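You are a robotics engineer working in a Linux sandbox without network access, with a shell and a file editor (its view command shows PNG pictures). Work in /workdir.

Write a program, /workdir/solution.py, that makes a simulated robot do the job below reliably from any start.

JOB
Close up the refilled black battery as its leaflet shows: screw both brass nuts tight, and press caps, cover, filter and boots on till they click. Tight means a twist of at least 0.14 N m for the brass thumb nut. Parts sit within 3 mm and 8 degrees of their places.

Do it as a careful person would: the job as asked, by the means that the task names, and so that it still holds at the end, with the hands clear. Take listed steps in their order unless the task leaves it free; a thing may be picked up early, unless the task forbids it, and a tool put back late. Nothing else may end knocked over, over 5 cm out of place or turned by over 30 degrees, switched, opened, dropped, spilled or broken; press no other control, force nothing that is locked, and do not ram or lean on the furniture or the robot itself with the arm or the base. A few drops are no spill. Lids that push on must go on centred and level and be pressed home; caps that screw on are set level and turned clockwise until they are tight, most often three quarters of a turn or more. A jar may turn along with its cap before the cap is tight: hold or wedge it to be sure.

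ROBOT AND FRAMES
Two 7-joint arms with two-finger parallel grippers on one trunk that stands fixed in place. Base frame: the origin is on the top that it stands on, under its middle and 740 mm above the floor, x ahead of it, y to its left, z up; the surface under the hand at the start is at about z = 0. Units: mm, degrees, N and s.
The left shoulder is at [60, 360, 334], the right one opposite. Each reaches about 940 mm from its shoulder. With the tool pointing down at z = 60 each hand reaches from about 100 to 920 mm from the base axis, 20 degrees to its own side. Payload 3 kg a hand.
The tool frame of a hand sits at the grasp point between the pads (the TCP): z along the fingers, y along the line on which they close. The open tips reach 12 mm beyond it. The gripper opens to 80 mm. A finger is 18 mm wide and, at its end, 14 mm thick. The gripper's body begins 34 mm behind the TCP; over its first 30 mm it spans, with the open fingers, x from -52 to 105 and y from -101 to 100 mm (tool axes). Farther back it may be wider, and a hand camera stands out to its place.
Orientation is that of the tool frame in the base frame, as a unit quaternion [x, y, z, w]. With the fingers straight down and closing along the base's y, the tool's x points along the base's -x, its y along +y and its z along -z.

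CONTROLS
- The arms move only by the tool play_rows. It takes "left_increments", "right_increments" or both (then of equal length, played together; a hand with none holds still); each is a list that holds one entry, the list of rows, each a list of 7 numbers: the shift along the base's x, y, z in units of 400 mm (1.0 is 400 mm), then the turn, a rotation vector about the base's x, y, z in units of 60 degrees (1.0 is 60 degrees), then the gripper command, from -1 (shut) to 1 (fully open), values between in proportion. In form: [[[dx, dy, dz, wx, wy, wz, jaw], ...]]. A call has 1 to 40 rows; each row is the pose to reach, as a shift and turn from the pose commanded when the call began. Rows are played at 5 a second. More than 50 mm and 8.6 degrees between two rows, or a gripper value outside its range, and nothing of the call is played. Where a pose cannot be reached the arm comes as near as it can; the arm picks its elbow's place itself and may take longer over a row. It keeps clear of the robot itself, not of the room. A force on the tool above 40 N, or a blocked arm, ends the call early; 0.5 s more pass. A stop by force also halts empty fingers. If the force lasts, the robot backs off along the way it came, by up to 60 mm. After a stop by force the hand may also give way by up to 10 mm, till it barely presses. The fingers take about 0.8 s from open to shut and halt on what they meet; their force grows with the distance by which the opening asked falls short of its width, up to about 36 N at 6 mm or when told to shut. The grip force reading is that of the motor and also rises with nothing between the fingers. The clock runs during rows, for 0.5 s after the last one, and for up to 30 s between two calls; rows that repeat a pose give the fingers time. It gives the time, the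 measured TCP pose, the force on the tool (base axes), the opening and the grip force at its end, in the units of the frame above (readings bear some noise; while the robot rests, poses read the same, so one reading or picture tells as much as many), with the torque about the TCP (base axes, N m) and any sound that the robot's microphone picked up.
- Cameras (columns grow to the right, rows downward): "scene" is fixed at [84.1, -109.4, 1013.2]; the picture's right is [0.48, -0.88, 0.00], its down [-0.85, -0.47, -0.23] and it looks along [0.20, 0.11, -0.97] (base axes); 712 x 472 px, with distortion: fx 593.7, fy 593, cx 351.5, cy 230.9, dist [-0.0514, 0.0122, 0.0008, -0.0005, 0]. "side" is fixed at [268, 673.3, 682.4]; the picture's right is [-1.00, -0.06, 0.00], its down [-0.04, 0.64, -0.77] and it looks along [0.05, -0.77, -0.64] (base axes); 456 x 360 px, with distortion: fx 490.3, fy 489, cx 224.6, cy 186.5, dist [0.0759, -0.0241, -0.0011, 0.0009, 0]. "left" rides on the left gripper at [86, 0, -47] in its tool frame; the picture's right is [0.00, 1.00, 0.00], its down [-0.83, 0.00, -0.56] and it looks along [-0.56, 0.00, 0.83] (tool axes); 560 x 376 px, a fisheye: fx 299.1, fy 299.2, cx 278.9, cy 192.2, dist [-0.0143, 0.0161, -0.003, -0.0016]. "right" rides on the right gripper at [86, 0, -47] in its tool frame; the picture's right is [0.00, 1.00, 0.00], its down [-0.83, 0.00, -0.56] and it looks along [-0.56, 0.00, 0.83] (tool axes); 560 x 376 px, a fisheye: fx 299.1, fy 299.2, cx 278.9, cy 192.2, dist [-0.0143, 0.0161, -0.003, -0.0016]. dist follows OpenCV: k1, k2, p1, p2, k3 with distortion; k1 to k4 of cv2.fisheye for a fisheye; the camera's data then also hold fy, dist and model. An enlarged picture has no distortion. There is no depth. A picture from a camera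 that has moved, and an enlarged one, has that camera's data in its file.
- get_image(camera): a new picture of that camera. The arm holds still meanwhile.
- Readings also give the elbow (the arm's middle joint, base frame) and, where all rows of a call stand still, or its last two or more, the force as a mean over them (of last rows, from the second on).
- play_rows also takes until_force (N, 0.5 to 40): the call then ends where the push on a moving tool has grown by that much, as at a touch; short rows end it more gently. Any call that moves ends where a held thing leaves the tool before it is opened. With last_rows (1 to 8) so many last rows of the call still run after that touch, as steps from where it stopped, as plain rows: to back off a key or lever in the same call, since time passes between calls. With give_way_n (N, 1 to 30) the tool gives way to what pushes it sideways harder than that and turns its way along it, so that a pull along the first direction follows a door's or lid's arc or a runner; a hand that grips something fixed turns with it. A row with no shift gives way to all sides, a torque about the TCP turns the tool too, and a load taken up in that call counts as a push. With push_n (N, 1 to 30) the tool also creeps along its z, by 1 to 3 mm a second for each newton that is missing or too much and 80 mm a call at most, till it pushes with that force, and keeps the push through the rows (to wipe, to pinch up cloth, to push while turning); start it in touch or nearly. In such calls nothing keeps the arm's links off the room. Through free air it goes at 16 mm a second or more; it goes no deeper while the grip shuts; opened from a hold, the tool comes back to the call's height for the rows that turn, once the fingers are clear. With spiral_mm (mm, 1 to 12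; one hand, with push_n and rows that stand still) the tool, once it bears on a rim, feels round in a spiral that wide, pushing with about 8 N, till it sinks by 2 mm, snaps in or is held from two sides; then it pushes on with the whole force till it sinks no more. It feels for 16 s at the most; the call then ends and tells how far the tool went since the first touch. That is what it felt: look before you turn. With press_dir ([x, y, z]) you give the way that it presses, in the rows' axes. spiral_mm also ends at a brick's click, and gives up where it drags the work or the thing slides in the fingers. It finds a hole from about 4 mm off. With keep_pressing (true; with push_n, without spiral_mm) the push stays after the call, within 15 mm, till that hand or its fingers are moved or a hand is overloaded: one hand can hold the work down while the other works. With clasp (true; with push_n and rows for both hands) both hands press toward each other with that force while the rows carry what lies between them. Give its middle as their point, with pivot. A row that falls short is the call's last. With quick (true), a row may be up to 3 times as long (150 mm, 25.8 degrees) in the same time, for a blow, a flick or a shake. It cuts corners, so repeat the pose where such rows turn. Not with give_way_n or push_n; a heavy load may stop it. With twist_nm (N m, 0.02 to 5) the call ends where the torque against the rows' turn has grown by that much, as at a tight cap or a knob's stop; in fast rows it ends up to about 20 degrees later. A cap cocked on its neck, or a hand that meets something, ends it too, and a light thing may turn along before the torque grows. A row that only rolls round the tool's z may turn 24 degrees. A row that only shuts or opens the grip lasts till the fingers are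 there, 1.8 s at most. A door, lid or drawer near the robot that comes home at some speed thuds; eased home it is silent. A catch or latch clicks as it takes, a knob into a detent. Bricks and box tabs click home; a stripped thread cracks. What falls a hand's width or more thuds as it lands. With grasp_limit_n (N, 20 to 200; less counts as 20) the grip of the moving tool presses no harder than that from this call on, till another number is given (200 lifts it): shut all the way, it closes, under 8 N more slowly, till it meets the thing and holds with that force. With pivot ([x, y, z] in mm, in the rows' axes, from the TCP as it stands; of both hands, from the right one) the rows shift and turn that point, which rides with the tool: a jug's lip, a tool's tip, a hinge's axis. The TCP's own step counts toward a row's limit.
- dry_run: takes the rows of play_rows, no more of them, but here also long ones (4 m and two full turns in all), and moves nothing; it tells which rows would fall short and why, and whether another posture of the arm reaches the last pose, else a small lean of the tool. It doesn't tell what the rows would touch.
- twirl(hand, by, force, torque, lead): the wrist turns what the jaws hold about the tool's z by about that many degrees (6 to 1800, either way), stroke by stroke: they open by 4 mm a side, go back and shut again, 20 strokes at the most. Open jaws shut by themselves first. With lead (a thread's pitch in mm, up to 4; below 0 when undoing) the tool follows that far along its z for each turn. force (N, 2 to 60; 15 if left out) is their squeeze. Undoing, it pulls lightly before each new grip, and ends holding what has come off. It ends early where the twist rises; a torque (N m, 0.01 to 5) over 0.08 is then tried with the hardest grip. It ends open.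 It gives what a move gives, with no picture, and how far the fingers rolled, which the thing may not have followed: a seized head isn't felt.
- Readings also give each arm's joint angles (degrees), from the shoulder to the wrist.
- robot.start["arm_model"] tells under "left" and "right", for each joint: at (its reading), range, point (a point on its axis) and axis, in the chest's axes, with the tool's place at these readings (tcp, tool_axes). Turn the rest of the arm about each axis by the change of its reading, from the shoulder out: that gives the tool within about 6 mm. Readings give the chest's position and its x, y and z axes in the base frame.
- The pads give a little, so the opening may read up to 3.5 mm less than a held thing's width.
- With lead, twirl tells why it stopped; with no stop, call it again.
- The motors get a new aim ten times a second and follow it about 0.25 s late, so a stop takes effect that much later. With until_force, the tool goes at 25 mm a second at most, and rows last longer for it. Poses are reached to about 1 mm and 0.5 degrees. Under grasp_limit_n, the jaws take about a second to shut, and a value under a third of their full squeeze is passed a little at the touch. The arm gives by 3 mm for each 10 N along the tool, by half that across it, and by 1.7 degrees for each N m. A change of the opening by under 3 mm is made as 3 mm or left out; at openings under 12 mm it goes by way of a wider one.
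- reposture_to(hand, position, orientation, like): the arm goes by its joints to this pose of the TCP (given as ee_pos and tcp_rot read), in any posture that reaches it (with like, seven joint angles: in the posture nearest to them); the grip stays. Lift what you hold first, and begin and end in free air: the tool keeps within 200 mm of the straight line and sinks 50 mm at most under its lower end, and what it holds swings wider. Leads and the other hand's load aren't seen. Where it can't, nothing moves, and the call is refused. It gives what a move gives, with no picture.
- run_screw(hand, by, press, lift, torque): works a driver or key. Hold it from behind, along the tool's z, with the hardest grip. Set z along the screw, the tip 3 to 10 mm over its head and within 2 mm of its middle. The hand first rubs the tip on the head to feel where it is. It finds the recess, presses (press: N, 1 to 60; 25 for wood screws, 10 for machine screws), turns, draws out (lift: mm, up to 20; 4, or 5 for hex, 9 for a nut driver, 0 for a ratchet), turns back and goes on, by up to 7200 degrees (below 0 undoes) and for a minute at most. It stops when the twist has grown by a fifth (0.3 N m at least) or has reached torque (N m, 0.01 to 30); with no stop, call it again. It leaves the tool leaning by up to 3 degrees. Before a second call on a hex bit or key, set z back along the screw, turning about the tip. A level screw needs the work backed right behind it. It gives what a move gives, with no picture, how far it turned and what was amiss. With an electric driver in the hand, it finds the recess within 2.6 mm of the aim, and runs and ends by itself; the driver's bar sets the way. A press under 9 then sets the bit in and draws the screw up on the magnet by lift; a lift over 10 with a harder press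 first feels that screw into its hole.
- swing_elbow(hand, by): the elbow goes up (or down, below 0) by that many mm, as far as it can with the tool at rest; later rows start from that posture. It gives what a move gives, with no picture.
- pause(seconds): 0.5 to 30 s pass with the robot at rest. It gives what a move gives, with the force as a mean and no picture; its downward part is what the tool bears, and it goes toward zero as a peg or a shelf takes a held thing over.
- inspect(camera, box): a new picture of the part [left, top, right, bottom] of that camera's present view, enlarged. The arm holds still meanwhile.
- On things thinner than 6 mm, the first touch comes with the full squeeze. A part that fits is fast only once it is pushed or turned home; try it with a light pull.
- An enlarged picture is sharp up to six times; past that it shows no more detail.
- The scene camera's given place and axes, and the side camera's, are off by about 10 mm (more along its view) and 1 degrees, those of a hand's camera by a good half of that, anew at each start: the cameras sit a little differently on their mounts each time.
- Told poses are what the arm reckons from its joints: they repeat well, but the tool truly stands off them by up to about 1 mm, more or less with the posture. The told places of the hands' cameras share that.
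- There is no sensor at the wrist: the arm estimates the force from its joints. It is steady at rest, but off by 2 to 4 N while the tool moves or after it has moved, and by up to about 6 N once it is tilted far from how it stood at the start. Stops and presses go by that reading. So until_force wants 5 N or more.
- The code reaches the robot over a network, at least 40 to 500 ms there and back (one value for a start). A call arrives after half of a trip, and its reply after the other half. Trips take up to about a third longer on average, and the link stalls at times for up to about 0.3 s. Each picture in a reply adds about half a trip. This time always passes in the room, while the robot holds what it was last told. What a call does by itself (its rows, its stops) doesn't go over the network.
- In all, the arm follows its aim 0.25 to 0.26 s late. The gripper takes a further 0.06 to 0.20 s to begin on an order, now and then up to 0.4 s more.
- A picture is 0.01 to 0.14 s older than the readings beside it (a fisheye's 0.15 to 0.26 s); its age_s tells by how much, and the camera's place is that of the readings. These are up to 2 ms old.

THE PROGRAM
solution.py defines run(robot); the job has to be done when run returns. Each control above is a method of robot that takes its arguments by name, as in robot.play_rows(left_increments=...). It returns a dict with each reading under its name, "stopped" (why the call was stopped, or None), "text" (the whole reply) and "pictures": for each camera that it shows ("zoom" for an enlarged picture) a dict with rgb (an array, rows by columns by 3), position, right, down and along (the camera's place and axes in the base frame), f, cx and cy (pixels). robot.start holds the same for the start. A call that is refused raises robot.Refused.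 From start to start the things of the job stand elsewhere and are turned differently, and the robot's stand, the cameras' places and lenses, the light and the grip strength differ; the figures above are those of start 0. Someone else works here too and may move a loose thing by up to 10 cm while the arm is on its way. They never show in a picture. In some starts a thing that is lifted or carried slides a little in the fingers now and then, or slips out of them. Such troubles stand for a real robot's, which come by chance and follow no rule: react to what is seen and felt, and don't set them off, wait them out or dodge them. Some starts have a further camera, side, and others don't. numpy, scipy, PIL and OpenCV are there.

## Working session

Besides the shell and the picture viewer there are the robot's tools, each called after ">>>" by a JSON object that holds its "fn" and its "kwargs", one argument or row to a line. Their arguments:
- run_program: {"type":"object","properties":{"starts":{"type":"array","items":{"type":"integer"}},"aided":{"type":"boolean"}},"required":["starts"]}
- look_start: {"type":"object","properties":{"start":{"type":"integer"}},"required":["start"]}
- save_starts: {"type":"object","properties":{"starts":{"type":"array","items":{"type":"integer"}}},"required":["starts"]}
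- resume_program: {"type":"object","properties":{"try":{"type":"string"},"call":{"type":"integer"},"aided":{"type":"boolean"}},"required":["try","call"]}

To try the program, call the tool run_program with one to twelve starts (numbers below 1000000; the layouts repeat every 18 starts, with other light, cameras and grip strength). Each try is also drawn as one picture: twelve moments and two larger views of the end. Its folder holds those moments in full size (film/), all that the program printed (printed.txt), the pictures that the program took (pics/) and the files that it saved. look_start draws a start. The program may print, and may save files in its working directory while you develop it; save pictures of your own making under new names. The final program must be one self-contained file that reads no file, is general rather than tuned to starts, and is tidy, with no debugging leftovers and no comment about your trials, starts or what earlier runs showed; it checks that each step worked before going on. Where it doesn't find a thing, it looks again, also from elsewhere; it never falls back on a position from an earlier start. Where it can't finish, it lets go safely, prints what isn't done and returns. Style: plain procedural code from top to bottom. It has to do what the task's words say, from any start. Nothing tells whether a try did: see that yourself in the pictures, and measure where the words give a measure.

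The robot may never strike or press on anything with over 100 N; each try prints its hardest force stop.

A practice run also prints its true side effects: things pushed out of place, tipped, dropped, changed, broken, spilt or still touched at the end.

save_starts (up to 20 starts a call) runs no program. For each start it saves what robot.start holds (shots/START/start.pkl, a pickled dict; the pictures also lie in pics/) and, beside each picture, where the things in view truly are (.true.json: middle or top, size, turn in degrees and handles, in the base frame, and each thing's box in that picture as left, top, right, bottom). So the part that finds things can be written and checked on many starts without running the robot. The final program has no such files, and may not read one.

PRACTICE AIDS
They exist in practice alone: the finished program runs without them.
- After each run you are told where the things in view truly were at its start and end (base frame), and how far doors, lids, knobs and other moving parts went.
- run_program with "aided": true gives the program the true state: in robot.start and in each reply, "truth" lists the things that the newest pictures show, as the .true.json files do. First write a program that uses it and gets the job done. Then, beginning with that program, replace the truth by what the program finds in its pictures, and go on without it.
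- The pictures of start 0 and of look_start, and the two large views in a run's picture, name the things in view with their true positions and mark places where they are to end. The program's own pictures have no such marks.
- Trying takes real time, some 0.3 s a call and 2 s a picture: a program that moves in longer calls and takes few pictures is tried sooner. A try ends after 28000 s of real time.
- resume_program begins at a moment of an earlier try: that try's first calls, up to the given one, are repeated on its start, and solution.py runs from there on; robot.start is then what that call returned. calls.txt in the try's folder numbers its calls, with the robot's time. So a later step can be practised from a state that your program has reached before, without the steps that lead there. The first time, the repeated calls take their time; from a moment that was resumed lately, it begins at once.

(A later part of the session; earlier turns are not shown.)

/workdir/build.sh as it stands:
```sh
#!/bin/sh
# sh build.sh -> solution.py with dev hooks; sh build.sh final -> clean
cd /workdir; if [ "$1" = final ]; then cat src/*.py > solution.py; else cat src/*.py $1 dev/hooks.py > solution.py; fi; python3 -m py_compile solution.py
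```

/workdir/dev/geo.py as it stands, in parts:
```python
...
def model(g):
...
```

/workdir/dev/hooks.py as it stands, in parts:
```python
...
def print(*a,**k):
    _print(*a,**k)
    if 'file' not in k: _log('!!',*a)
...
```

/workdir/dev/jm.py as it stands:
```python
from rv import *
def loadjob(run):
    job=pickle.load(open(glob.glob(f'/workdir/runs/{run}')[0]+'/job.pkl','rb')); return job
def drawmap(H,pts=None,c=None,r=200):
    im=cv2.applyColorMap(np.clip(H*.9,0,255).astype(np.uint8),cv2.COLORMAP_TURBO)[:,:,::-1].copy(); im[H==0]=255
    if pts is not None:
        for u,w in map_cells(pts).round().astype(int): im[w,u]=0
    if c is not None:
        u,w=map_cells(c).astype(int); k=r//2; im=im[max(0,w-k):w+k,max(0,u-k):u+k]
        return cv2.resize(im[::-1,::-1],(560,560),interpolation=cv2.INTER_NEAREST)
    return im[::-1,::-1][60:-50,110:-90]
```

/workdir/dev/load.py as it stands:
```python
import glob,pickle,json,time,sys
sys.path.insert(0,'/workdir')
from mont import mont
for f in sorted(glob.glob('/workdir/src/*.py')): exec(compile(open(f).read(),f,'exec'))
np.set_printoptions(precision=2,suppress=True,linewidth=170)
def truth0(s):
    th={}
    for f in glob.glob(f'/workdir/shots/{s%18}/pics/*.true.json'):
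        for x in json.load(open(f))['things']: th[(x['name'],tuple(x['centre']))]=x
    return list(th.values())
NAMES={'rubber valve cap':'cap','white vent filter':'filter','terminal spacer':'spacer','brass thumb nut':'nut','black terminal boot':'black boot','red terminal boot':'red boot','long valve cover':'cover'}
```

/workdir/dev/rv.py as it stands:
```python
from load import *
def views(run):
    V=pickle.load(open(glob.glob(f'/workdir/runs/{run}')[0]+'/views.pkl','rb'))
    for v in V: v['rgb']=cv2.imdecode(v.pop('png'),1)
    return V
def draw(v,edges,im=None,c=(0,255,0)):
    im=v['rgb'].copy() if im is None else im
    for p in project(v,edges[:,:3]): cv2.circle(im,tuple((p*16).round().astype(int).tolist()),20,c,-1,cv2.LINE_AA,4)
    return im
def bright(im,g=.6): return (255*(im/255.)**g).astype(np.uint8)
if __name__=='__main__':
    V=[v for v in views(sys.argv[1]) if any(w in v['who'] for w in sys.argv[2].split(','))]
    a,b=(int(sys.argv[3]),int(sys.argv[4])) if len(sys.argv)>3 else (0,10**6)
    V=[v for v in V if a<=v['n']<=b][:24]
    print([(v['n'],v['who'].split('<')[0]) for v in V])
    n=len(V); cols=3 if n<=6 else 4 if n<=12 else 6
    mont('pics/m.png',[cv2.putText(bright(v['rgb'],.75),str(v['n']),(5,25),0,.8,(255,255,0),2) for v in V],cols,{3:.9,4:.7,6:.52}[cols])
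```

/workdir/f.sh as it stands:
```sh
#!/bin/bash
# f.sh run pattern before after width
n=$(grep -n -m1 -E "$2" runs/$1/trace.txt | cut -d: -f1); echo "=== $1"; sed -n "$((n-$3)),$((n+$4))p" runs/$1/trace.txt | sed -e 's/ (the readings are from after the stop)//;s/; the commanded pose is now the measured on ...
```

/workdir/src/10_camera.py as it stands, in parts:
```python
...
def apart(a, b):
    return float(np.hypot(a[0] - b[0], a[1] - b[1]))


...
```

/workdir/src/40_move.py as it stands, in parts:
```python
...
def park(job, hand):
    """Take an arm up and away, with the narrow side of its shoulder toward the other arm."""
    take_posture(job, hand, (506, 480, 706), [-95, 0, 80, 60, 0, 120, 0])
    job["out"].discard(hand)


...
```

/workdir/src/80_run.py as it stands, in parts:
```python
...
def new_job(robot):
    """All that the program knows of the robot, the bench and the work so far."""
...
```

>>> {"fn": "run_program", "kwargs": {
  "starts": [127,128,129,130,131,132,133,134,135,136,137,138]
}}

```text
start 127: the program ran to its end; ended at 3398 s after 1828 calls; force stops 0; side effects: none; picture: runs/042_start127/film.png
truly, at the start (base frame, mm): refilled battery middle [228.0, -80.0, 58.0], turned -85.0 degrees; terminal spacer middle [120.0, -168.0, 5.0], turned -69.0 degrees; terminal spacer middle [91.0, 0.0, 5.0], turned 20.0 degrees; rubber valve cap middle [198.0, 122.0, 6.0], turned -62.0 degrees; rubber valve cap middle [440.0, 117.0, 6.0], turned -37.0 degrees; rubber valve cap middle [307.0, -129.0, 6.0], turned 129.0 degrees; rubber valve cap middle [142.0, 131.0, 6.0], turned 157.0 degrees; rubber valve cap middle [309.0, -69.0, 6.0], turned 167.0 degrees; rubber valve cap middle [60.0, -56.0, 6.0], turned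 155.0 degrees; long valve cover middle [319.0, 234.0, 7.0], turned -80.0 degrees; white vent filter middle [259.0, 57.0, 9.0], turned 147.0 degrees; brass thumb nut middle [141.0, -66.0, 6.0], turned 107.0 degrees; brass thumb nut middle [297.0, -205.0, 6.0], turned -123.0 degrees; red terminal boot middle [21.0, -100.0, 15.0], turned 156.0 degrees; black terminal boot middle [334.0, -292.0, 15.0], turned 146.0 degrees; leaflet middle [555.0, -145.0, 133.0], turned -87.0 degrees
truly, at the end (base frame, mm): refilled battery middle [271.0, -76.0, 58.0], turned -86.0 degrees; terminal spacer middle [306.0, -134.0, 99.0], turned -10.0 degrees; terminal spacer middle [297.0, -13.0, 98.0], turned 15.0 degrees; rubber valve cap middle [250.0, -42.0, 86.0], turned -88.0 degrees; rubber valve cap middle [252.0, -66.0, 86.0], turned -98.0 degrees; rubber valve cap middle [248.0, -19.0, 86.0], turned 134.0 degrees; rubber valve cap middle [253.0, -89.0, 86.0], turned -6.0 degrees; rubber valve cap middle [255.0, -113.0, 86.0], turned -105.0 degrees; long valve cover middle [253.0, -78.0, 87.0], turned -86.0 degrees; white vent filter middle [302.0, -74.0, 95.0], turned 147.0 degrees; brass thumb nut middle [297.0, -13.0, 108.0], turned 105.0 degrees; brass thumb nut middle [110.0, -260.0, 9.0], turned -115.0 degrees; red terminal boot middle [21.0, -100.0, 15.0], turned 156.0 degrees; black terminal boot middle [334.0, -292.0, 15.0], turned 146.0 degrees
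cap: the arm fell short of its aim
cap: the cap does not go onto its place
nut: the nut slipped out of the fingers
nut: the nut is no longer where it was seen
nut: no hand can get at the nut
nut: no hand can get at the nut
nut: no hand can get at the nut
nut: no hand can get at the nut
nut: no hand can get at the nut
nut: no hand can get at the nut
nut: no hand can get at the nut
nut: no hand can get at the nut
nut: no hand can get at the nut
nut: no hand can get at the nut
nut: no hand can get at the nut
nut: no hand can get at the nut
nut: no hand can get at the nut
nut: no hand can get at the nut
Not done: nut, black boot, red boot

start 128: the program ran to its end; ended at 1239 s after 710 calls; force stops 0; side effects: none; picture: runs/042_start128/film.png
truly, at the start (base frame, mm): refilled battery middle [152.0, -78.0, 58.0], turned 154.0 degrees; terminal spacer middle [186.0, 66.0, 5.0], turned 163.0 degrees; terminal spacer middle [340.0, -122.0, 5.0], turned -28.0 degrees; rubber valve cap middle [245.0, 35.0, 6.0], turned 8.0 degrees; rubber valve cap middle [226.0, -178.0, 6.0], turned -71.0 degrees; rubber valve cap middle [369.0, -70.0, 6.0], turned 38.0 degrees; rubber valve cap middle [-3.0, -198.0, 6.0], turned 154.0 degrees; rubber valve cap middle [382.0, 16.0, 6.0], turned -52.0 degrees; rubber valve cap middle [355.0, -238.0, 6.0], turned -14.0 degrees; long valve cover middle [331.0, 77.0, 7.0], turned -90.0 degrees; white vent filter middle [186.0, -298.0, 9.0], turned -85.0 degrees; brass thumb nut middle [290.0, -259.0, 6.0], turned 98.0 degrees; brass thumb nut middle [158.0, -250.0, 6.0], turned -143.0 degrees; red terminal boot middle [243.0, -244.0, 15.0], turned 106.0 degrees; black terminal boot middle [375.0, -293.0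, 15.0], turned 41.0 degrees; leaflet middle [553.0, -54.0, 133.0], turned -86.0 degrees
truly, at the end (base frame, mm): refilled battery middle [152.0, -80.0, 58.0], turned 153.0 degrees; terminal spacer middle [85.0, -80.0, 98.0], turned 110.0 degrees; terminal spacer middle [193.0, -134.0, 98.0], turned 45.0 degrees; rubber valve cap middle [192.0, -79.0, 86.0], turned 88.0 degrees; rubber valve cap middle [108.0, -37.0, 86.0], turned -92.0 degrees; rubber valve cap middle [129.0, -47.0, 86.0], turned -80.0 degrees; rubber valve cap middle [150.0, -58.0, 86.0], turned 46.0 degrees; rubber valve cap middle [171.0, -69.0, 86.0], turned -81.0 degrees; rubber valve cap middle [213.0, -90.0, 86.0], turned 69.0 degrees; long valve cover middle [161.0, -63.0, 87.0], turned -27.0 degrees; white vent filter middle [138.0, -108.0, 95.0], turned -72.0 degrees; brass thumb nut middle [193.0, -134.0, 108.0], turned 178.0 degrees; brass thumb nut middle [84.0, -80.0, 108.0], turned 141.0 degrees; red terminal boot middle [193.0, -134.0, 105.0], turned 159.0 degrees; black terminal boot middle [84.0, -80.0, 105.0], turned -19.0 degrees
cap: the cap slipped out of the fingers
cap: the cap slipped out of the fingers
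The battery is closed up.

start 129: the program ran to its end; ended at 1690 s after 806 calls; force stops 0; side effects: pressed on wally- with the arm or base; picture: runs/042_start129/film.png
truly, at the start (base frame, mm): refilled battery middle [214.0, -45.0, 58.0], turned 114.0 degrees; terminal spacer middle [114.0, -65.0, 5.0], turned -130.0 degrees; terminal spacer middle [94.0, -113.0, 5.0], turned -61.0 degrees; rubber valve cap middle [383.0, 111.0, 6.0], turned 177.0 degrees; rubber valve cap middle [410.0, -43.0, 6.0], turned 86.0 degrees; rubber valve cap middle [154.0, 152.0, 6.0], turned -132.0 degrees; rubber valve cap middle [60.0, -214.0, 6.0], turned 94.0 degrees; rubber valve cap middle [276.0, -201.0, 6.0], turned -174.0 degrees; rubber valve cap middle [384.0, -78.0, 6.0], turned -115.0 degrees; long valve cover middle [237.0, 161.0, 7.0], turned -96.0 degrees; white vent filter middle [364.0, -173.0, 9.0], turned 60.0 degrees; brass thumb nut middle [333.0, -303.0, 6.0], turned 86.0 degrees; brass thumb nut middle [329.0, -111.0, 6.0], turned -168.0 degrees; red terminal boot middle [320.0, -46.0, 15.0], turned 117.0 degrees; black terminal boot middle [114.0, -205.0, 15.0], turned 52.0 degrees; leaflet middle [544.0, -167.0, 133.0], turned -91.0 degrees
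truly, at the end (base frame, mm): refilled battery middle [214.0, -45.0, 58.0], turned 114.0 degrees; terminal spacer middle [211.0, -113.0, 98.0], turned -165.0 degrees; rubber valve cap middle [255.0, -91.0, 86.0], turned -156.0 degrees; rubber valve cap middle [236.0, -48.0, 86.0], turned 13.0 degrees; rubber valve cap middle [216.0, -5.0, 86.0], turned -144.0 degrees; rubber valve cap middle [207.0, 16.0, 86.0], turned 175.0 degrees; rubber valve cap middle [245.0, -70.0, 86.0], turned -29.0 degrees; rubber valve cap middle [226.0, -27.0, 86.0], turned -159.0 degrees; long valve cover middle [231.0, -37.0, 87.0], turned -66.0 degrees; white vent filter middle [185.0, -58.0, 95.0], turned -62.0 degrees; brass thumb nut middle [161.0, -2.0, 108.0], turned 53.0 degrees; brass thumb nut middle [211.0, -113.0, 108.0], turned -42.0 degrees; red terminal boot middle [211.0, -113.0, 105.0], turned 101.0 degrees; black terminal boot middle [161.0, -2.0, 105.0], turned -45.0 degrees
cap: the arm fell short of its aim
cap: the cap slipped out of the fingers
spacer: the spacer slipped out of the fingers
nut: the arm fell short of its aim
nut: stopped (left hand): the arm was blocked (hand on something outside); the commanded pose is now the measured one
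The battery is closed up.

start 130: the program ran to its end; ended at 1283 s after 709 calls; force stops 1, the hardest at 44 N; side effects: none; picture: runs/042_start130/film.png
truly, at the start (base frame, mm): refilled battery middle [261.0, -30.0, 58.0], turned -101.0 degrees; terminal spacer middle [358.0, 87.0, 5.0], turned 176.0 degrees; terminal spacer middle [149.0, 8.0, 5.0], turned 50.0 degrees; rubber valve cap middle [398.0, 0.0, 6.0], turned 83.0 degrees; rubber valve cap middle [352.0, 181.0, 6.0], turned -33.0 degrees; rubber valve cap middle [398.0, 55.0, 6.0], turned 76.0 degrees; rubber valve cap middle [254.0, 138.0, 6.0], turned 163.0 degrees; rubber valve cap middle [210.0, 184.0, 6.0], turned -179.0 degrees; rubber valve cap middle [241.0, 261.0, 6.0], turned 127.0 degrees; long valve cover middle [126.0, 198.0, 7.0], turned 89.0 degrees; white vent filter middle [432.0, 18.0, 9.0], turned 64.0 degrees; brass thumb nut middle [348.0, -47.0, 6.0], turned -102.0 degrees; brass thumb nut middle [352.0, -185.0, 6.0], turned 35.0 degrees; red terminal boot middle [130.0, -148.0, 15.0], turned 163.0 degrees; black terminal boot middle [403.0, -64.0, 15.0], turned 16.0 degrees; leaflet middle [611.0, -10.0, 133.0], turned -83.0 degrees
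truly, at the end (base frame, mm): refilled battery middle [262.0, -31.0, 58.0], turned -101.0 degrees; terminal spacer middle [303.0, 23.0, 98.0], turned 56.0 degrees; terminal spacer middle [279.0, -96.0, 98.0], turned 0.0 degrees; rubber valve cap middle [236.0, -61.0, 86.0], turned -5.0 degrees; rubber valve cap middle [255.0, 31.0, 86.0], turned -66.0 degrees; rubber valve cap middle [250.0, 8.0, 86.0], turned -2.0 degrees; rubber valve cap middle [245.0, -15.0, 86.0], turned -4.0 degrees; rubber valve cap middle [231.0, -84.0, 86.0], turned -172.0 degrees; rubber valve cap middle [241.0, -38.0, 86.0], turned 91.0 degrees; long valve cover middle [243.0, -27.0, 87.0], turned 79.0 degrees; white vent filter middle [292.0, -37.0, 95.0], turned 37.0 degrees; brass thumb nut middle [279.0, -96.0, 108.0], turned -61.0 degrees; brass thumb nut middle [303.0, 23.0, 108.0], turned 30.0 degrees; red terminal boot middle [303.0, 23.0, 105.0], turned -179.0 degrees; black terminal boot middle [279.0, -96.0, 105.0], turned -17.0 degrees
cap: the cap is no longer where it was seen
cover: the cover sits askew in the fingers
The battery is closed up.

start 131: the program ran to its end; ended at 1236 s after 719 calls; force stops 0; side effects: none; picture: runs/042_start131/film.png
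truly, at the start (base frame, mm): refilled battery middle [344.0, -103.0, 58.0], turned -1.0 degrees; terminal spacer middle [321.0, -319.0, 5.0], turned 10.0 degrees; terminal spacer middle [236.0, -38.0, 5.0], turned -133.0 degrees; rubber valve cap middle [289.0, 164.0, 6.0], turned -91.0 degrees; rubber valve cap middle [100.0, -98.0, 6.0], turned 177.0 degrees; rubber valve cap middle [311.0, 115.0, 6.0], turned -110.0 degrees; rubber valve cap middle [280.0, -217.0, 6.0], turned -90.0 degrees; rubber valve cap middle [114.0, -9.0, 6.0], turned 120.0 degrees; rubber valve cap middle [121.0, -56.0, 6.0], turned -161.0 degrees; long valve cover middle [401.0, 71.0, 7.0], turned -107.0 degrees; white vent filter middle [295.0, -254.0, 9.0], turned -36.0 degrees; brass thumb nut middle [245.0, -312.0, 6.0], turned 5.0 degrees; brass thumb nut middle [420.0, -312.0, 6.0], turned -57.0 degrees; red terminal boot middle [53.0, -148.0, 15.0], turned -148.0 degrees; black terminal boot middle [373.0, -207.0, 15.0], turned 43.0 degrees; leaflet middle [612.0, -217.0, 133.0], turned -86.0 degrees
truly, at the end (base frame, mm): refilled battery middle [344.0, -103.0, 58.0], turned -1.0 degrees; terminal spacer middle [283.0, -72.0, 98.0], turned -91.0 degrees; terminal spacer middle [405.0, -74.0, 98.0], turned -50.0 degrees; rubber valve cap middle [402.0, -123.0, 86.0], turned 130.0 degrees; rubber valve cap middle [331.0, -121.0, 86.0], turned 88.0 degrees; rubber valve cap middle [284.0, -120.0, 86.0], turned -44.0 degrees; rubber valve cap middle [378.0, -122.0, 86.0], turned -29.0 degrees; rubber valve cap middle [308.0, -121.0, 86.0], turned 164.0 degrees; rubber valve cap middle [355.0, -122.0, 86.0], turned 169.0 degrees; long valve cover middle [343.0, -122.0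, 87.0], turned 179.0 degrees; white vent filter middle [344.0, -72.0, 95.0], turned -9.0 degrees; brass thumb nut middle [405.0, -74.0, 108.0], turned 89.0 degrees; brass thumb nut middle [283.0, -71.0, 108.0], turned -54.0 degrees; red terminal boot middle [283.0, -71.0, 105.0], turned 156.0 degrees; black terminal boot middle [405.0, -74.0, 105.0], turned -7.0 degrees
The battery is closed up.

start 132: the program ran to its end; ended at 1297 s after 673 calls; force stops 0; side effects: none; picture: runs/042_start132/film.png
truly, at the start (base frame, mm): refilled battery middle [323.0, 9.0, 58.0], turned 94.0 degrees; terminal spacer middle [220.0, 103.0, 5.0], turned -75.0 degrees; terminal spacer middle [414.0, 48.0, 5.0], turned -156.0 degrees; rubber valve cap middle [185.0, -53.0, 6.0], turned -152.0 degrees; rubber valve cap middle [258.0, 188.0, 6.0], turned -165.0 degrees; rubber valve cap middle [414.0, -19.0, 6.0], turned -170.0 degrees; rubber valve cap middle [349.0, -125.0, 6.0], turned 113.0 degrees; rubber valve cap middle [260.0, 229.0, 6.0], turned -25.0 degrees; rubber valve cap middle [226.0, 184.0, 6.0], turned 84.0 degrees; long valve cover middle [405.0, 200.0, 7.0], turned -98.0 degrees; white vent filter middle [146.0, -130.0, 9.0], turned -132.0 degrees; brass thumb nut middle [462.0, 87.0, 6.0], turned -145.0 degrees; brass thumb nut middle [235.0, -168.0, 6.0], turned 104.0 degrees; red terminal boot middle [171.0, -4.0, 15.0], turned 0.0 degrees; black terminal boot middle [226.0, -28.0, 15.0], turned 165.0 degrees; plate pack middle [371.0, -316.0, 60.0], turned -90.0 degrees
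truly, at the end (base frame, mm): refilled battery middle [322.0, 10.0, 58.0], turned 94.0 degrees; terminal spacer middle [296.0, -52.0, 98.0], turned -56.0 degrees; terminal spacer middle [288.0, 69.0, 98.0], turned 138.0 degrees; rubber valve cap middle [338.0, 46.0, 86.0], turned -119.0 degrees; rubber valve cap middle [341.0, -1.0, 86.0], turned 145.0 degrees; rubber valve cap middle [337.0, 70.0, 86.0], turned -155.0 degrees; rubber valve cap middle [340.0, 23.0, 86.0], turned 122.0 degrees; rubber valve cap middle [344.0, -47.0, 86.0], turned -47.0 degrees; rubber valve cap middle [343.0, -24.0, 86.0], turned 21.0 degrees; long valve cover middle [341.0, 11.0, 87.0], turned -86.0 degrees; white vent filter middle [291.0, 8.0, 95.0], turned -173.0 degrees; brass thumb nut middle [288.0, 69.0, 108.0], turned 123.0 degrees; brass thumb nut middle [295.0, -53.0, 108.0], turned 77.0 degrees; red terminal boot middle [295.0, -53.0, 105.0], turned -64.0 degrees; black terminal boot middle [288.0, 69.0, 105.0], turned 134.0 degrees
black boot: the black boot slipped out of the fingers
The battery is closed up.

start 133: the program ran to its end; ended at 1115 s after 695 calls; force stops 1, the hardest at 41 N; side effects: none; picture: runs/042_start133/film.png
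truly, at the start (base frame, mm): refilled battery middle [170.0, 28.0, 58.0], turned -24.0 degrees; terminal spacer middle [133.0, 134.0, 5.0], turned -17.0 degrees; terminal spacer middle [264.0, -196.0, 5.0], turned -15.0 degrees; rubber valve cap middle [397.0, -68.0, 6.0], turned -90.0 degrees; rubber valve cap middle [220.0, 271.0, 6.0], turned -47.0 degrees; rubber valve cap middle [62.0, 175.0, 6.0], turned -20.0 degrees; rubber valve cap middle [304.0, 201.0, 6.0], turned 53.0 degrees; rubber valve cap middle [327.0, 28.0, 6.0], turned 138.0 degrees; rubber valve cap middle [331.0, -23.0, 6.0], turned 64.0 degrees; long valve cover middle [407.0, 229.0, 7.0], turned -110.0 degrees; white vent filter middle [186.0, -112.0, 9.0], turned -123.0 degrees; brass thumb nut middle [470.0, -202.0, 6.0], turned -23.0 degrees; brass thumb nut middle [328.0, 159.0, 6.0], turned 34.0 degrees; red terminal boot middle [343.0, -129.0, 15.0], turned -88.0 degrees; black terminal boot middle [289.0, -141.0, 15.0], turned 150.0 degrees; leaflet middle [621.0, 46.0, 133.0], turned -89.0 degrees
truly, at the end (base frame, mm): refilled battery middle [171.0, 29.0, 58.0], turned -25.0 degrees; terminal spacer middle [128.0, 82.0, 98.0], turned 56.0 degrees; rubber valve cap middle [109.0, 36.0, 86.0], turned -13.0 degrees; rubber valve cap middle [216.0, -12.0, 86.0], turned -10.0 degrees; rubber valve cap middle [195.0, -3.0, 86.0], turned 48.0 degrees; rubber valve cap middle [131.0, 27.0, 86.0], turned 93.0 degrees; rubber valve cap middle [174.0, 7.0, 86.0], turned 147.0 degrees; rubber valve cap middle [152.0, 17.0, 86.0], turned 92.0 degrees; long valve cover middle [163.0, 12.0, 87.0], turned -25.0 degrees; white vent filter middle [184.0, 58.0, 95.0], turned -156.0 degrees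; brass thumb nut middle [239.0, 31.0, 108.0], turned 55.0 degrees; brass thumb nut middle [128.0, 82.0, 108.0], turned 42.0 degrees; red terminal boot middle [128.0, 82.0, 105.0], turned -43.0 degrees; black terminal boot middle [239.0, 31.0, 105.0], turned -92.0 degrees
The battery is closed up.

start 134: the program ran to its end; ended at 2057 s after 1213 calls; force stops 0; side effects: none; picture: runs/042_start134/film.png
truly, at the start (base frame, mm): refilled battery middle [56.0, 160.0, 58.0], turned -121.0 degrees; terminal spacer middle [287.0, 265.0, 5.0], turned 55.0 degrees; terminal spacer middle [342.0, 361.0, 5.0], turned -16.0 degrees; rubber valve cap middle [335.0, 104.0, 6.0], turned -174.0 degrees; rubber valve cap middle [165.0, 442.0, 6.0], turned 67.0 degrees; rubber valve cap middle [73.0, 517.0, 6.0], turned 160.0 degrees; rubber valve cap middle [283.0, 332.0, 6.0], turned -34.0 degrees; rubber valve cap middle [214.0, 104.0, 6.0], turned -47.0 degrees; rubber valve cap middle [220.0, 342.0, 6.0], turned 88.0 degrees; long valve cover middle [253.0, 472.0, 7.0], turned 90.0 degrees; white vent filter middle [224.0, 301.0, 9.0], turned 163.0 degrees; brass thumb nut middle [340.0, 402.0, 6.0], turned 33.0 degrees; brass thumb nut middle [325.0, 9.0, 6.0], turned -133.0 degrees; red terminal boot middle [382.0, 122.0, 15.0], turned 83.0 degrees; black terminal boot middle [117.0, 24.0, 15.0], turned 57.0 degrees; steel knurled nut middle [237.0, 718.0, 138.0], turned -78.0 degrees
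truly, at the end (base frame, mm): refilled battery middle [57.0, 159.0, 58.0], turned -121.0 degrees; terminal spacer middle [114.0, 197.0, 98.0], turned 23.0 degrees; terminal spacer middle [52.0, 92.0, 98.0], turned 159.0 degrees; rubber valve cap middle [59.0, 199.0, 86.0], turned -169.0 degrees; rubber valve cap middle [11.0, 118.0, 86.0], turned 90.0 degrees; rubber valve cap middle [23.0, 139.0, 86.0], turned 113.0 degrees; rubber valve cap middle [47.0, 179.0, 86.0], turned -108.0 degrees; rubber valve cap middle [71.0, 219.0, 86.0], turned -113.0 degrees; rubber valve cap middle [35.0, 159.0, 86.0], turned 22.0 degrees; long valve cover middle [41.0, 169.0, 87.0], turned -121.0 degrees; white vent filter middle [84.0, 143.0, 95.0], turned 179.0 degrees; brass thumb nut middle [52.0, 91.0, 108.0], turned -150.0 degrees; brass thumb nut middle [114.0, 196.0, 108.0], turned -158.0 degrees; red terminal boot middle [114.0, 196.0, 105.0], turned 156.0 degrees; black terminal boot middle [52.0, 91.0, 105.0], turned 138.0 degrees
cap: stopped in row 8 (left hand): the arm was blocked (arm near the other arm); the commanded pose is now the measured one
cap: the fingers did not close on the cap
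cap: the cap does not go onto its place
The battery is closed up.

start 135: the program ran to its end; ended at 1327 s after 696 calls; force stops 2, the hardest at 73 N; side effects: none; picture: runs/042_start135/film.png
truly, at the start (base frame, mm): refilled battery middle [269.0, -34.0, 58.0], turned 5.0 degrees; terminal spacer middle [204.0, 49.0, 5.0], turned -171.0 degrees; terminal spacer middle [132.0, -101.0, 5.0], turned 10.0 degrees; rubber valve cap middle [204.0, 264.0, 6.0], turned 127.0 degrees; rubber valve cap middle [264.0, 326.0, 6.0], turned 94.0 degrees; rubber valve cap middle [262.0, 208.0, 6.0], turned 41.0 degrees; rubber valve cap middle [385.0, 139.0, 6.0], turned -31.0 degrees; rubber valve cap middle [72.0, 130.0, 6.0], turned -116.0 degrees; rubber valve cap middle [393.0, 69.0, 6.0], turned 40.0 degrees; long valve cover middle [421.0, 251.0, 7.0], turned -77.0 degrees; white vent filter middle [439.0, -20.0, 9.0], turned -23.0 degrees; brass thumb nut middle [268.0, 77.0, 6.0], turned -2.0 degrees; brass thumb nut middle [181.0, 206.0, 6.0], turned 0.0 degrees; red terminal boot middle [309.0, 185.0, 15.0], turned 67.0 degrees; black terminal boot middle [128.0, 4.0, 15.0], turned 84.0 degrees; steel knurled nut middle [287.0, 568.0, 138.0], turned -78.0 degrees
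truly, at the end (base frame, mm): refilled battery middle [269.0, -36.0, 58.0], turned 5.0 degrees; terminal spacer middle [328.0, -1.0, 98.0], turned 113.0 degrees; terminal spacer middle [206.0, -12.0, 98.0], turned 6.0 degrees; rubber valve cap middle [330.0, -50.0, 86.0], turned 16.0 degrees; rubber valve cap middle [306.0, -52.0, 86.0], turned -26.0 degrees; rubber valve cap middle [236.0, -58.0, 86.0], turned 106.0 degrees; rubber valve cap middle [213.0, -60.0, 86.0], turned 49.0 degrees; rubber valve cap middle [283.0, -54.0, 86.0], turned 140.0 degrees; rubber valve cap middle [259.0, -56.0, 86.0], turned 135.0 degrees; long valve cover middle [271.0, -55.0, 87.0], turned 5.0 degrees; white vent filter middle [267.0, -5.0, 95.0], turned 21.0 degrees; brass thumb nut middle [328.0, -1.0, 108.0], turned 160.0 degrees; brass thumb nut middle [206.0, -12.0, 108.0], turned -13.0 degrees; red terminal boot middle [206.0, -12.0, 105.0], turned 93.0 degrees; black terminal boot middle [328.0, -1.0, 105.0], turned 154.0 degrees
The battery is closed up.

start 136: the program ran to its end; ended at 1367 s after 720 calls; force stops 1, the hardest at 44 N; side effects: none; picture: runs/042_start136/film.png
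truly, at the start (base frame, mm): refilled battery middle [271.0, -16.0, 58.0], turned -93.0 degrees; terminal spacer middle [362.0, -16.0, 5.0], turned -106.0 degrees; terminal spacer middle [389.0, -154.0, 5.0], turned 120.0 degrees; rubber valve cap middle [283.0, -156.0, 6.0], turned -17.0 degrees; rubber valve cap middle [451.0, -34.0, 6.0], turned -140.0 degrees; rubber valve cap middle [313.0, 228.0, 6.0], turned 4.0 degrees; rubber valve cap middle [166.0, 78.0, 6.0], turned -13.0 degrees; rubber valve cap middle [177.0, -6.0, 6.0], turned -89.0 degrees; rubber valve cap middle [49.0, 149.0, 6.0], turned -163.0 degrees; long valve cover middle [429.0, 80.0, 7.0], turned 107.0 degrees; white vent filter middle [228.0, -161.0, 9.0], turned -29.0 degrees; brass thumb nut middle [88.0, -108.0, 6.0], turned 137.0 degrees; brass thumb nut middle [376.0, -56.0, 6.0], turned -180.0 degrees; red terminal boot middle [253.0, -251.0, 15.0], turned 173.0 degrees; black terminal boot middle [451.0, -142.0, 15.0], turned -139.0 degrees; plate pack middle [371.0, -316.0, 60.0], turned -90.0 degrees
truly, at the end (base frame, mm): refilled battery middle [273.0, -15.0, 58.0], turned -93.0 degrees; terminal spacer middle [300.0, -78.0, 98.0], turned -50.0 degrees; terminal spacer middle [307.0, 44.0, 98.0], turned 118.0 degrees; rubber valve cap middle [252.0, -49.0, 86.0], turned -19.0 degrees; rubber valve cap middle [254.0, -2.0, 86.0], turned -72.0 degrees; rubber valve cap middle [257.0, 45.0, 86.0], turned -20.0 degrees; rubber valve cap middle [253.0, -25.0, 86.0], turned -119.0 degrees; rubber valve cap middle [250.0, -72.0, 86.0], turned -103.0 degrees; rubber valve cap middle [256.0, 22.0, 86.0], turned 151.0 degrees; long valve cover middle [254.0, -13.0, 87.0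], turned 86.0 degrees; white vent filter middle [304.0, -16.0, 96.0], turned 51.0 degrees; brass thumb nut middle [306.0, 44.0, 108.0], turned 113.0 degrees; brass thumb nut middle [299.0, -77.0, 108.0], turned -102.0 degrees; red terminal boot middle [306.0, 44.0, 105.0], turned -167.0 degrees; black terminal boot middle [299.0, -77.0, 105.0], turned 169.0 degrees
The battery is closed up.

start 137: the program ran to its end; ended at 1384 s after 707 calls; force stops 0; side effects: none; picture: runs/042_start137/film.png
truly, at the start (base frame, mm): refilled battery middle [332.0, -65.0, 58.0], turned 178.0 degrees; terminal spacer middle [202.0, -110.0, 5.0], turned 178.0 degrees; terminal spacer middle [510.0, -245.0, 5.0], turned -74.0 degrees; rubber valve cap middle [261.0, -155.0, 6.0], turned 108.0 degrees; rubber valve cap middle [196.0, 9.0, 6.0], turned -175.0 degrees; rubber valve cap middle [119.0, -97.0, 6.0], turned -86.0 degrees; rubber valve cap middle [146.0, 253.0, 6.0], turned 98.0 degrees; rubber valve cap middle [220.0, 192.0, 6.0], turned 63.0 degrees; rubber valve cap middle [180.0, 145.0, 6.0], turned 6.0 degrees; long valve cover middle [394.0, 73.0, 7.0], turned -180.0 degrees; white vent filter middle [252.0, 145.0, 9.0], turned -164.0 degrees; brass thumb nut middle [265.0, 63.0, 6.0], turned -118.0 degrees; brass thumb nut middle [88.0, -45.0, 6.0], turned 69.0 degrees; red terminal boot middle [436.0, 137.0, 15.0], turned 43.0 degrees; black terminal boot middle [208.0, -155.0, 15.0], turned -147.0 degrees; leaflet middle [582.0, 510.0, 133.0], turned -90.0 degrees
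truly, at the end (base frame, mm): refilled battery middle [332.0, -66.0, 58.0], turned 178.0 degrees; terminal spacer middle [391.0, -98.0, 98.0], turned 99.0 degrees; terminal spacer middle [270.0, -93.0, 98.0], turned 2.0 degrees; rubber valve cap middle [298.0, -45.0, 86.0], turned -115.0 degrees; rubber valve cap middle [345.0, -47.0, 86.0], turned 176.0 degrees; rubber valve cap middle [321.0, -46.0, 86.0], turned -175.0 degrees; rubber valve cap middle [274.0, -45.0, 86.0], turned 163.0 degrees; rubber valve cap middle [392.0, -49.0, 86.0], turned -61.0 degrees; rubber valve cap middle [368.0, -48.0, 86.0], turned -116.0 degrees; long valve cover middle [333.0, -47.0, 87.0], turned 178.0 degrees; white vent filter middle [331.0, -97.0, 95.0], turned -170.0 degrees; brass thumb nut middle [392.0, -98.0, 108.0], turned 81.0 degrees; brass thumb nut middle [270.0, -93.0, 108.0], turned 115.0 degrees; red terminal boot middle [392.0, -98.0, 105.0], turned 16.0 degrees; black terminal boot middle [270.0, -93.0, 105.0], turned 161.0 degrees
The battery is closed up.

start 138: the program ran to its end; ended at 1415 s after 769 calls; force stops 0; side effects: none; picture: runs/042_start138/film.png
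truly, at the start (base frame, mm): refilled battery middle [296.0, -20.0, 58.0], turned -92.0 degrees; terminal spacer middle [217.0, 36.0, 5.0], turned -63.0 degrees; terminal spacer middle [245.0, -139.0, 5.0], turned -81.0 degrees; rubber valve cap middle [371.0, 47.0, 6.0], turned 111.0 degrees; rubber valve cap middle [464.0, -14.0, 6.0], turned 165.0 degrees; rubber valve cap middle [214.0, -55.0, 6.0], turned -36.0 degrees; rubber valve cap middle [445.0, 79.0, 6.0], turned -21.0 degrees; rubber valve cap middle [311.0, 268.0, 6.0], turned -144.0 degrees; rubber valve cap middle [212.0, 261.0, 6.0], turned -29.0 degrees; long valve cover middle [293.0, 168.0, 7.0], turned -135.0 degrees; white vent filter middle [446.0, -203.0, 9.0], turned 153.0 degrees; brass thumb nut middle [372.0, -9.0, 6.0], turned -65.0 degrees; brass thumb nut middle [426.0, -21.0, 6.0], turned 35.0 degrees; red terminal boot middle [412.0, 162.0, 15.0], turned 41.0 degrees; black terminal boot middle [182.0, 139.0, 15.0], turned 38.0 degrees; leaflet middle [600.0, -103.0, 133.0], turned -94.0 degrees
truly, at the end (base frame, mm): refilled battery middle [297.0, -20.0, 58.0], turned -91.0 degrees; terminal spacer middle [326.0, -81.0, 98.0], turned -33.0 degrees; terminal spacer middle [329.0, 40.0, 98.0], turned -83.0 degrees; rubber valve cap middle [279.0, 16.0, 86.0], turned -118.0 degrees; rubber valve cap middle [277.0, -78.0, 86.0], turned 111.0 degrees; rubber valve cap middle [279.0, 39.0, 86.0], turned 77.0 degrees; rubber valve cap middle [278.0, -8.0, 86.0], turned -138.0 degrees; rubber valve cap middle [278.0, -31.0, 86.0], turned 58.0 degrees; long valve cover middle [278.0, -19.0, 87.0], turned -91.0 degrees; white vent filter middle [328.0, -20.0, 95.0], turned 130.0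 degrees; brass thumb nut middle [329.0, 41.0, 108.0], turned -36.0 degrees; red terminal boot middle [329.0, 41.0, 105.0], turned 18.0 degrees; black terminal boot middle [326.0, -81.0, 105.0], turned 28.0 degrees
cap: the cap slipped out of the fingers
cap: the cap slipped out of the fingers
cap: the cap slipped out of the fingers
spacer: the spacer is no longer where it was seen
The battery is closed up.
```

```bash
cd /workdir && ./f.sh 042_start129 'hand on something outside' 7 1 200; ./f.sh 042_start135 'passed its limit' 3 1 190; grep -h 'passed its limit' runs/042_start13[0356]/trace.txt | sed -e 's/, /,/g' | cut -c1-130; grep -h -o 'leant on.*' runs/042_start129/trace.txt | cut -c1-200 | head -3
```

```text
=== 042_start129
594 1212.7 lower<pick_up  l [331.1,-299.4,116.6] F [1.0,-0.3,-1.4] w 26.9 0.1  left hand out of reach,approached as far as the arm can: (row 39: joint 6 at its end (1 is at the shoulder); short by 4.0
595 1213.8 lower<pick_up  l [331.2,-300.2,112.9] F [1.1,-0.3,-1.2] w 26.9 0.1  left hand out of reach,approached as far as the arm can: (row 1: joint 6 at its end (1 is at the shoulder); short by 6.0 
!! nut: the arm fell short of its aim
597 1215.8 recover  l [331.7,-300.8,170.3] F [2.1,0.7,-2.2] w 26.9 0.1  
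  chose None
599 1223.1 go_any_way<lead_out  l [395.2,107.7,304.6] F [-0.6,-0.5,-1.7] w 26.9 0.0  
600 1227.7 go_any_way<lead_out  l [440.4,399.5,400.0] F [0.7,-1.3,-1.9] w 26.9 0.1  
601 1231.5 take_posture<park reposture_to l [526.6,378.5,359.6] F [0.2,-1.0,-1.3] w 26.9 0.2  the left wrist leant on something,up to 210 N | hardest press of base,trunk or arm so far: 210 N | stopped
!! nut: stopped: the arm was blocked (hand on something outside)
=== 042_start135
145 242.4 press_on_top  r [260.1,-55.0,127.8] F [0.9,-2.0,0.5] w 0.0 24.5  
146 244.9 press_on_top  r [259.9,-55.1,108.1] F [0.0,-1.3,2.3] w 0.0 24.3  
147 247.7 press_on_top  r [260.2,-54.5,104.4] F [0.2,-0.6,4.5] w 0.0 24.0  stopped in row 10: TOUCH
148 249.3 press<press_on_top  r [260.3,-54.4,103.5] F [-0.4,-1.4,1.7] w 10.0 0.0  heard: snap | stopped in row 4: LIMIT 40 N
150 251.0 press_on_top  r [260.4,-53.7,128.1] F [0.5,-0.7,0.2] w 0.0 0.1  
237 374.4 press<press_on_top  r [237.8,-59.8,103.4] F [-0.1,-0.2,-1.6] Tz -0.07 w 0.0 0.0  heard: snap | stopped in row 8 (right h
302 438.0 press<set_on  r [162.5,10.1,97.8] F [-0.2,0.7,2.2] Tz 0.08 w 43.5 22.5  head pan,tilt: [15.3,67.0] | heard: snap | stopp
148 249.3 press<press_on_top  r [260.3,-54.4,103.5] F [-0.4,-1.4,1.7] Tz -0.03 w 10.0 0.0  heard: snap | stopped in row 4 (right h
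332 562.6 press<set_on  r [270.8,-53.9,97.8] F [-2.4,-0.3,1.5] Tz -0.19 w 43.5 19.7  heard: snap | stopped in row 8 (right hand): 
146 243.3 press<press_on_top  r [254.0,-3.5,103.4] F [1.7,0.3,0.9] Tz -0.07 w 0.0 0.3  heard: snap | stopped in row 6 (right hand)
leant on something, up to 210 N | hardest press of base, trunk or arm so far: 210 N | stopped (left hand): the arm was blocked (hand on something outside); the commanded pose is now the measured one
leant on something, up to 13 N | hardest press of base, trunk or arm so far: 210 N
```

```bash
cd /workdir && cat dev/kin.py | head -30; grep -h 'passed its limit' runs/042_start135/trace.txt | cut -c90-330; for r in 028 030 031 035 037 042; do echo $r $(cat runs/${r}_*/trace.txt | grep -c 'press<press_on_top.*snap') $(cat runs/${r}_*/trace.txt | grep -c 'press<press_on_top.*passed its limit') $(cat runs/${r}_*/trace.txt | grep -c 'press<set_on.*snap') $(cat runs/${r}_*/trace.txt | grep -c 'press<set_on.*passed its limit'); done; cat > dev/x11.py <<'E'


def run(robot):
    import pickle
    pickle.dump(robot.start.get('arm_model'), open('model.pkl', 'wb'))
    print(robot.start['left_joint angles'], robot.start['left_tcp_rot'])
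    job = new_job(robot); job['out'] = set()
    try: park(job, 'left')
    except Setback as e: print(e)
    print(job['now']['left_joint angles'], job['now']['left_ee_pos'], job['now']['left_tcp_rot'])
    print([l for l in job['now']['text'].split('\n') if l.startswith('stops')])
E
sh build.sh dev/x11.py
```

```text
from load import *
M=pickle.load(open('/workdir/shots/8/start.pkl','rb'))['arm_model']
def fk(hand,q,full=False):
    m=M[hand]; R=np.eye(3); t=np.zeros(3); P=[];A=[]
    for a,p,ax,qq in zip(m['at'],m['point'],m['axis'],q):
        p=np.array(p); P.append(R@p+t+[0,0,334.2]); A.append(R@unit(np.array(ax)))
        r=turn_by(unit(np.array(ax))*(qq-a)); t=t+R@(p-r@p); R=R@r
    pos=R@m['tcp']+t+[0,0,334.2]; rot=R@np.array(m['tool_axes']).T
    return (pos,rot,np.array(P),np.array(A)) if full else (pos,rot)
def ik(hand,stance,like,w=.02):
    lo,hi=np.array(M[hand]['range']).T
    def res(q):
        p,r=fk(hand,q); return np.r_[p-stance[:3],3*Rotation.from_matrix(r@attitude(stance).T).as_rotvec(degrees=True),w*(q-like)]
    s=least_squares(res,np.clip(like,lo+1,hi-1),bounds=(lo,hi)); return s.x,np.linalg.norm(s.fun[:6])
if __name__=='__main__':
    for rest in ([420,520,560,24,0],[480,470,520,15,0],[470,450,540,13,0]):
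      for like in ([-24,-25,0,105,0,100,0],[-90,15,80,100,-15,85,0],[-110,15,100,100,-15,85,0]):
        q,e=ik('left',np.array(rest,float),np.array(like,float)); print(rest,q.round(),round(e,1),fk('left',q,1)[2][3].round(),fk('right',q)[0].round())
 0.0  heard: snap | stopped in row 4 (right hand): the force on the tool passed its limit at 40 N (the readings are from after the stop); the commanded pose is now the measured one
heard: snap | stopped in row 8 (right hand): the force on the tool passed its limit at 73 N (the readings are from after the stop); the commanded pose is now the measured one
028 62 0 25 1
030 81 2 34 0
031 77 0 29 1
035 85 2 35 0
037 78 0 26 0
042 83 3 33 2
```

>>> {"fn": "resume_program", "kwargs": {
  "try": "042_start129",
  "call": 600
}}

```text
start 129: the program ran to its end; ended at 1233 s after 3 calls; force stops 0; side effects: none; picture: runs/043_start129/film.png
truly, at the start (base frame, mm): refilled battery middle [214.0, -45.0, 58.0], turned 114.0 degrees; terminal spacer middle [114.0, -65.0, 5.0], turned -130.0 degrees; terminal spacer middle [94.0, -113.0, 5.0], turned -61.0 degrees; rubber valve cap middle [383.0, 111.0, 6.0], turned 177.0 degrees; rubber valve cap middle [410.0, -43.0, 6.0], turned 86.0 degrees; rubber valve cap middle [154.0, 152.0, 6.0], turned -132.0 degrees; rubber valve cap middle [60.0, -214.0, 6.0], turned 94.0 degrees; rubber valve cap middle [276.0, -201.0, 6.0], turned -174.0 degrees; rubber valve cap middle [384.0, -78.0, 6.0], turned -115.0 degrees; long valve cover middle [237.0, 161.0, 7.0], turned -96.0 degrees; white vent filter middle [364.0, -173.0, 9.0], turned 60.0 degrees; brass thumb nut middle [333.0, -303.0, 6.0], turned 86.0 degrees; brass thumb nut middle [329.0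, -111.0, 6.0], turned -168.0 degrees; red terminal boot middle [320.0, -46.0, 15.0], turned 117.0 degrees; black terminal boot middle [114.0, -205.0, 15.0], turned 52.0 degrees; leaflet middle [544.0, -167.0, 133.0], turned -91.0 degrees
truly, at the end (base frame, mm): refilled battery middle [213.0, -45.0, 58.0], turned 114.0 degrees; terminal spacer middle [161.0, -2.0, 99.0], turned 80.0 degrees; terminal spacer middle [211.0, -113.0, 98.0], turned -164.0 degrees; rubber valve cap middle [255.0, -91.0, 86.0], turned -156.0 degrees; rubber valve cap middle [216.0, -5.0, 86.0], turned -144.0 degrees; rubber valve cap middle [206.0, 16.0, 86.0], turned 175.0 degrees; long valve cover middle [231.0, -37.0, 87.0], turned -66.0 degrees; white vent filter middle [185.0, -58.0, 95.0], turned -61.0 degrees; brass thumb nut middle [333.0, -303.0, 6.0], turned 86.0 degrees; brass thumb nut middle [211.0, -113.0, 108.0], turned -42.0 degrees; red terminal boot middle [320.0, -46.0, 15.0], turned 117.0 degrees; black terminal boot middle [114.0, -205.0, 15.0], turned 52.0 degrees; leaflet middle [532.0, 460.0, 133.0], turned -90.0 degrees; steel knurled nut middle [237.0, 418.0, 138.0], turned -78.0 degrees; lantern handle middle [228.0, 460.0, 147.0], turned -78.0 degrees; steel knurled nut middle [219.0, 502.0, 138.0], turned -78.0 degrees
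[103.9, 58.0, -129.8, 135.9, 40.5, 90.2, -28.9] [-0.131, 0.991, -0.001, -0.003]
stopped (left hand): the arm was blocked; the commanded pose is now the measured one
[69.3, 31.0, -88.8, 105.8, 21.7, 100.5, -36.8] [537.2, 411.2, 356.8] [0.079, 0.97, -0.037, -0.227]
['stops so far: 1']
```

```bash
cd /workdir && python3 -c "
import pickle;m=pickle.load(open('runs/043_start129/model.pkl','rb'));print(m and m['left']['range'])"; n=$(grep -n -m1 'nut slipped' runs/042_start127/trace.txt | cut -d: -f1); tail -n +$((n-4)) runs/042_start127/trace.txt | grep -E 'let_go|close_jaw|^!!|  sight|^==|pick_up|thud|chose \([0-9.-]*, .[a-z]*., \[[-0-9.]*, [-0-9.]*, [12][0-9]\.0' | sed -e 's/, /,/g' -e 's/Tz [-0-9.]* //' -e 's/F \[[^]]*\]//' | cut -c1-120 | head -22; cat > dev/v5.py <<'E'
from jm import *
job=loadjob('042_start127')
print([(t['kind'],t['at'].round().tolist(),t.get('lean'),round(t.get('heading',0))) for t in job['things'] if apart(t['at'],(110,-260))<200])
E
python3 dev/v5.py
```

```text
[[-164.0, 164.0], [-99.0, 99.0], [-164.0, 164.0], [6.0, 174.0], [-164.0, 164.0], [-33.0, 179.0], [-209.0, 119.0]]
550 1008.5 close_jaw<pick_up  l [297.5,-205.3,14.3]  w 16.8 30.9  
551 1010.3 pick_up<fetch  l [297.2,-205.1,54.1]  w 16.8 31.0  
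553 1012.9 travel<go_over_seat  l [284.8,-151.5,159.9]  w 0.0 21.8  heard: thud | stopped in row 8 (left hand): the held
!! nut: the nut slipped out of the fingers
  chose (10.4,'left',[140.0,-64.0,16.0,6.0,-18.0],[123,15,-40,149,-25,22,114])
570 1051.2 pick_up<move_part  l [140.4,-64.6,86.2]  w 27.6 0.1  
  sight nut [141.7 -65.7] 0.99
572 1055.6 lower<pick_up  l [141.1,-65.8,25.6]  w 27.6 0.0  
573 1057.6 lower<pick_up  l [141.2,-65.7,17.7]  w 27.6 0.0  
574 1059.0 close_jaw<pick_up  l [141.2,-65.7,17.7]  w 16.8 31.0  
575 1060.8 pick_up<move_part  l [141.3,-65.5,55.8]  w 16.8 31.2  
  chose (9.9,'left',[339.0,90.0,18.0,15.0,-18.0],[97,22,-51,159,-35,-1,100])
582 1078.3 let_go<put_down  l [339.4,89.5,17.9]  w 26.7 0.1  
  chose (0.0,'left',[340.0,91.0,14.0,-90.0,0.0],[130,-60,-100,150,-82,59,6])
594 1099.2 pick_up<fetch  l [339.8,91.7,84.4]  w 27.3 0.2  
  sight nut [339.9  89.9] 0.9
596 1105.0 lower<pick_up  l [340.5,90.1,23.2]  w 27.3 0.0  
597 1106.8 lower<pick_up  l [339.5,89.7,14.2]  w 27.3 0.1  
!! nut: the nut is no longer where it was seen
  chose (0.3,'left',[360.0,31.0,14.0,-144.0,0.0],[142,-68,-101,140,-83,66,-46])
608 1127.3 pick_up<fetch  l [360.2,31.8,84.2]  w 26.6 0.1  
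  sight nut [359.3  29.5] 0.92
[('red boot', [21.0, -98.0], None, 0)]
```

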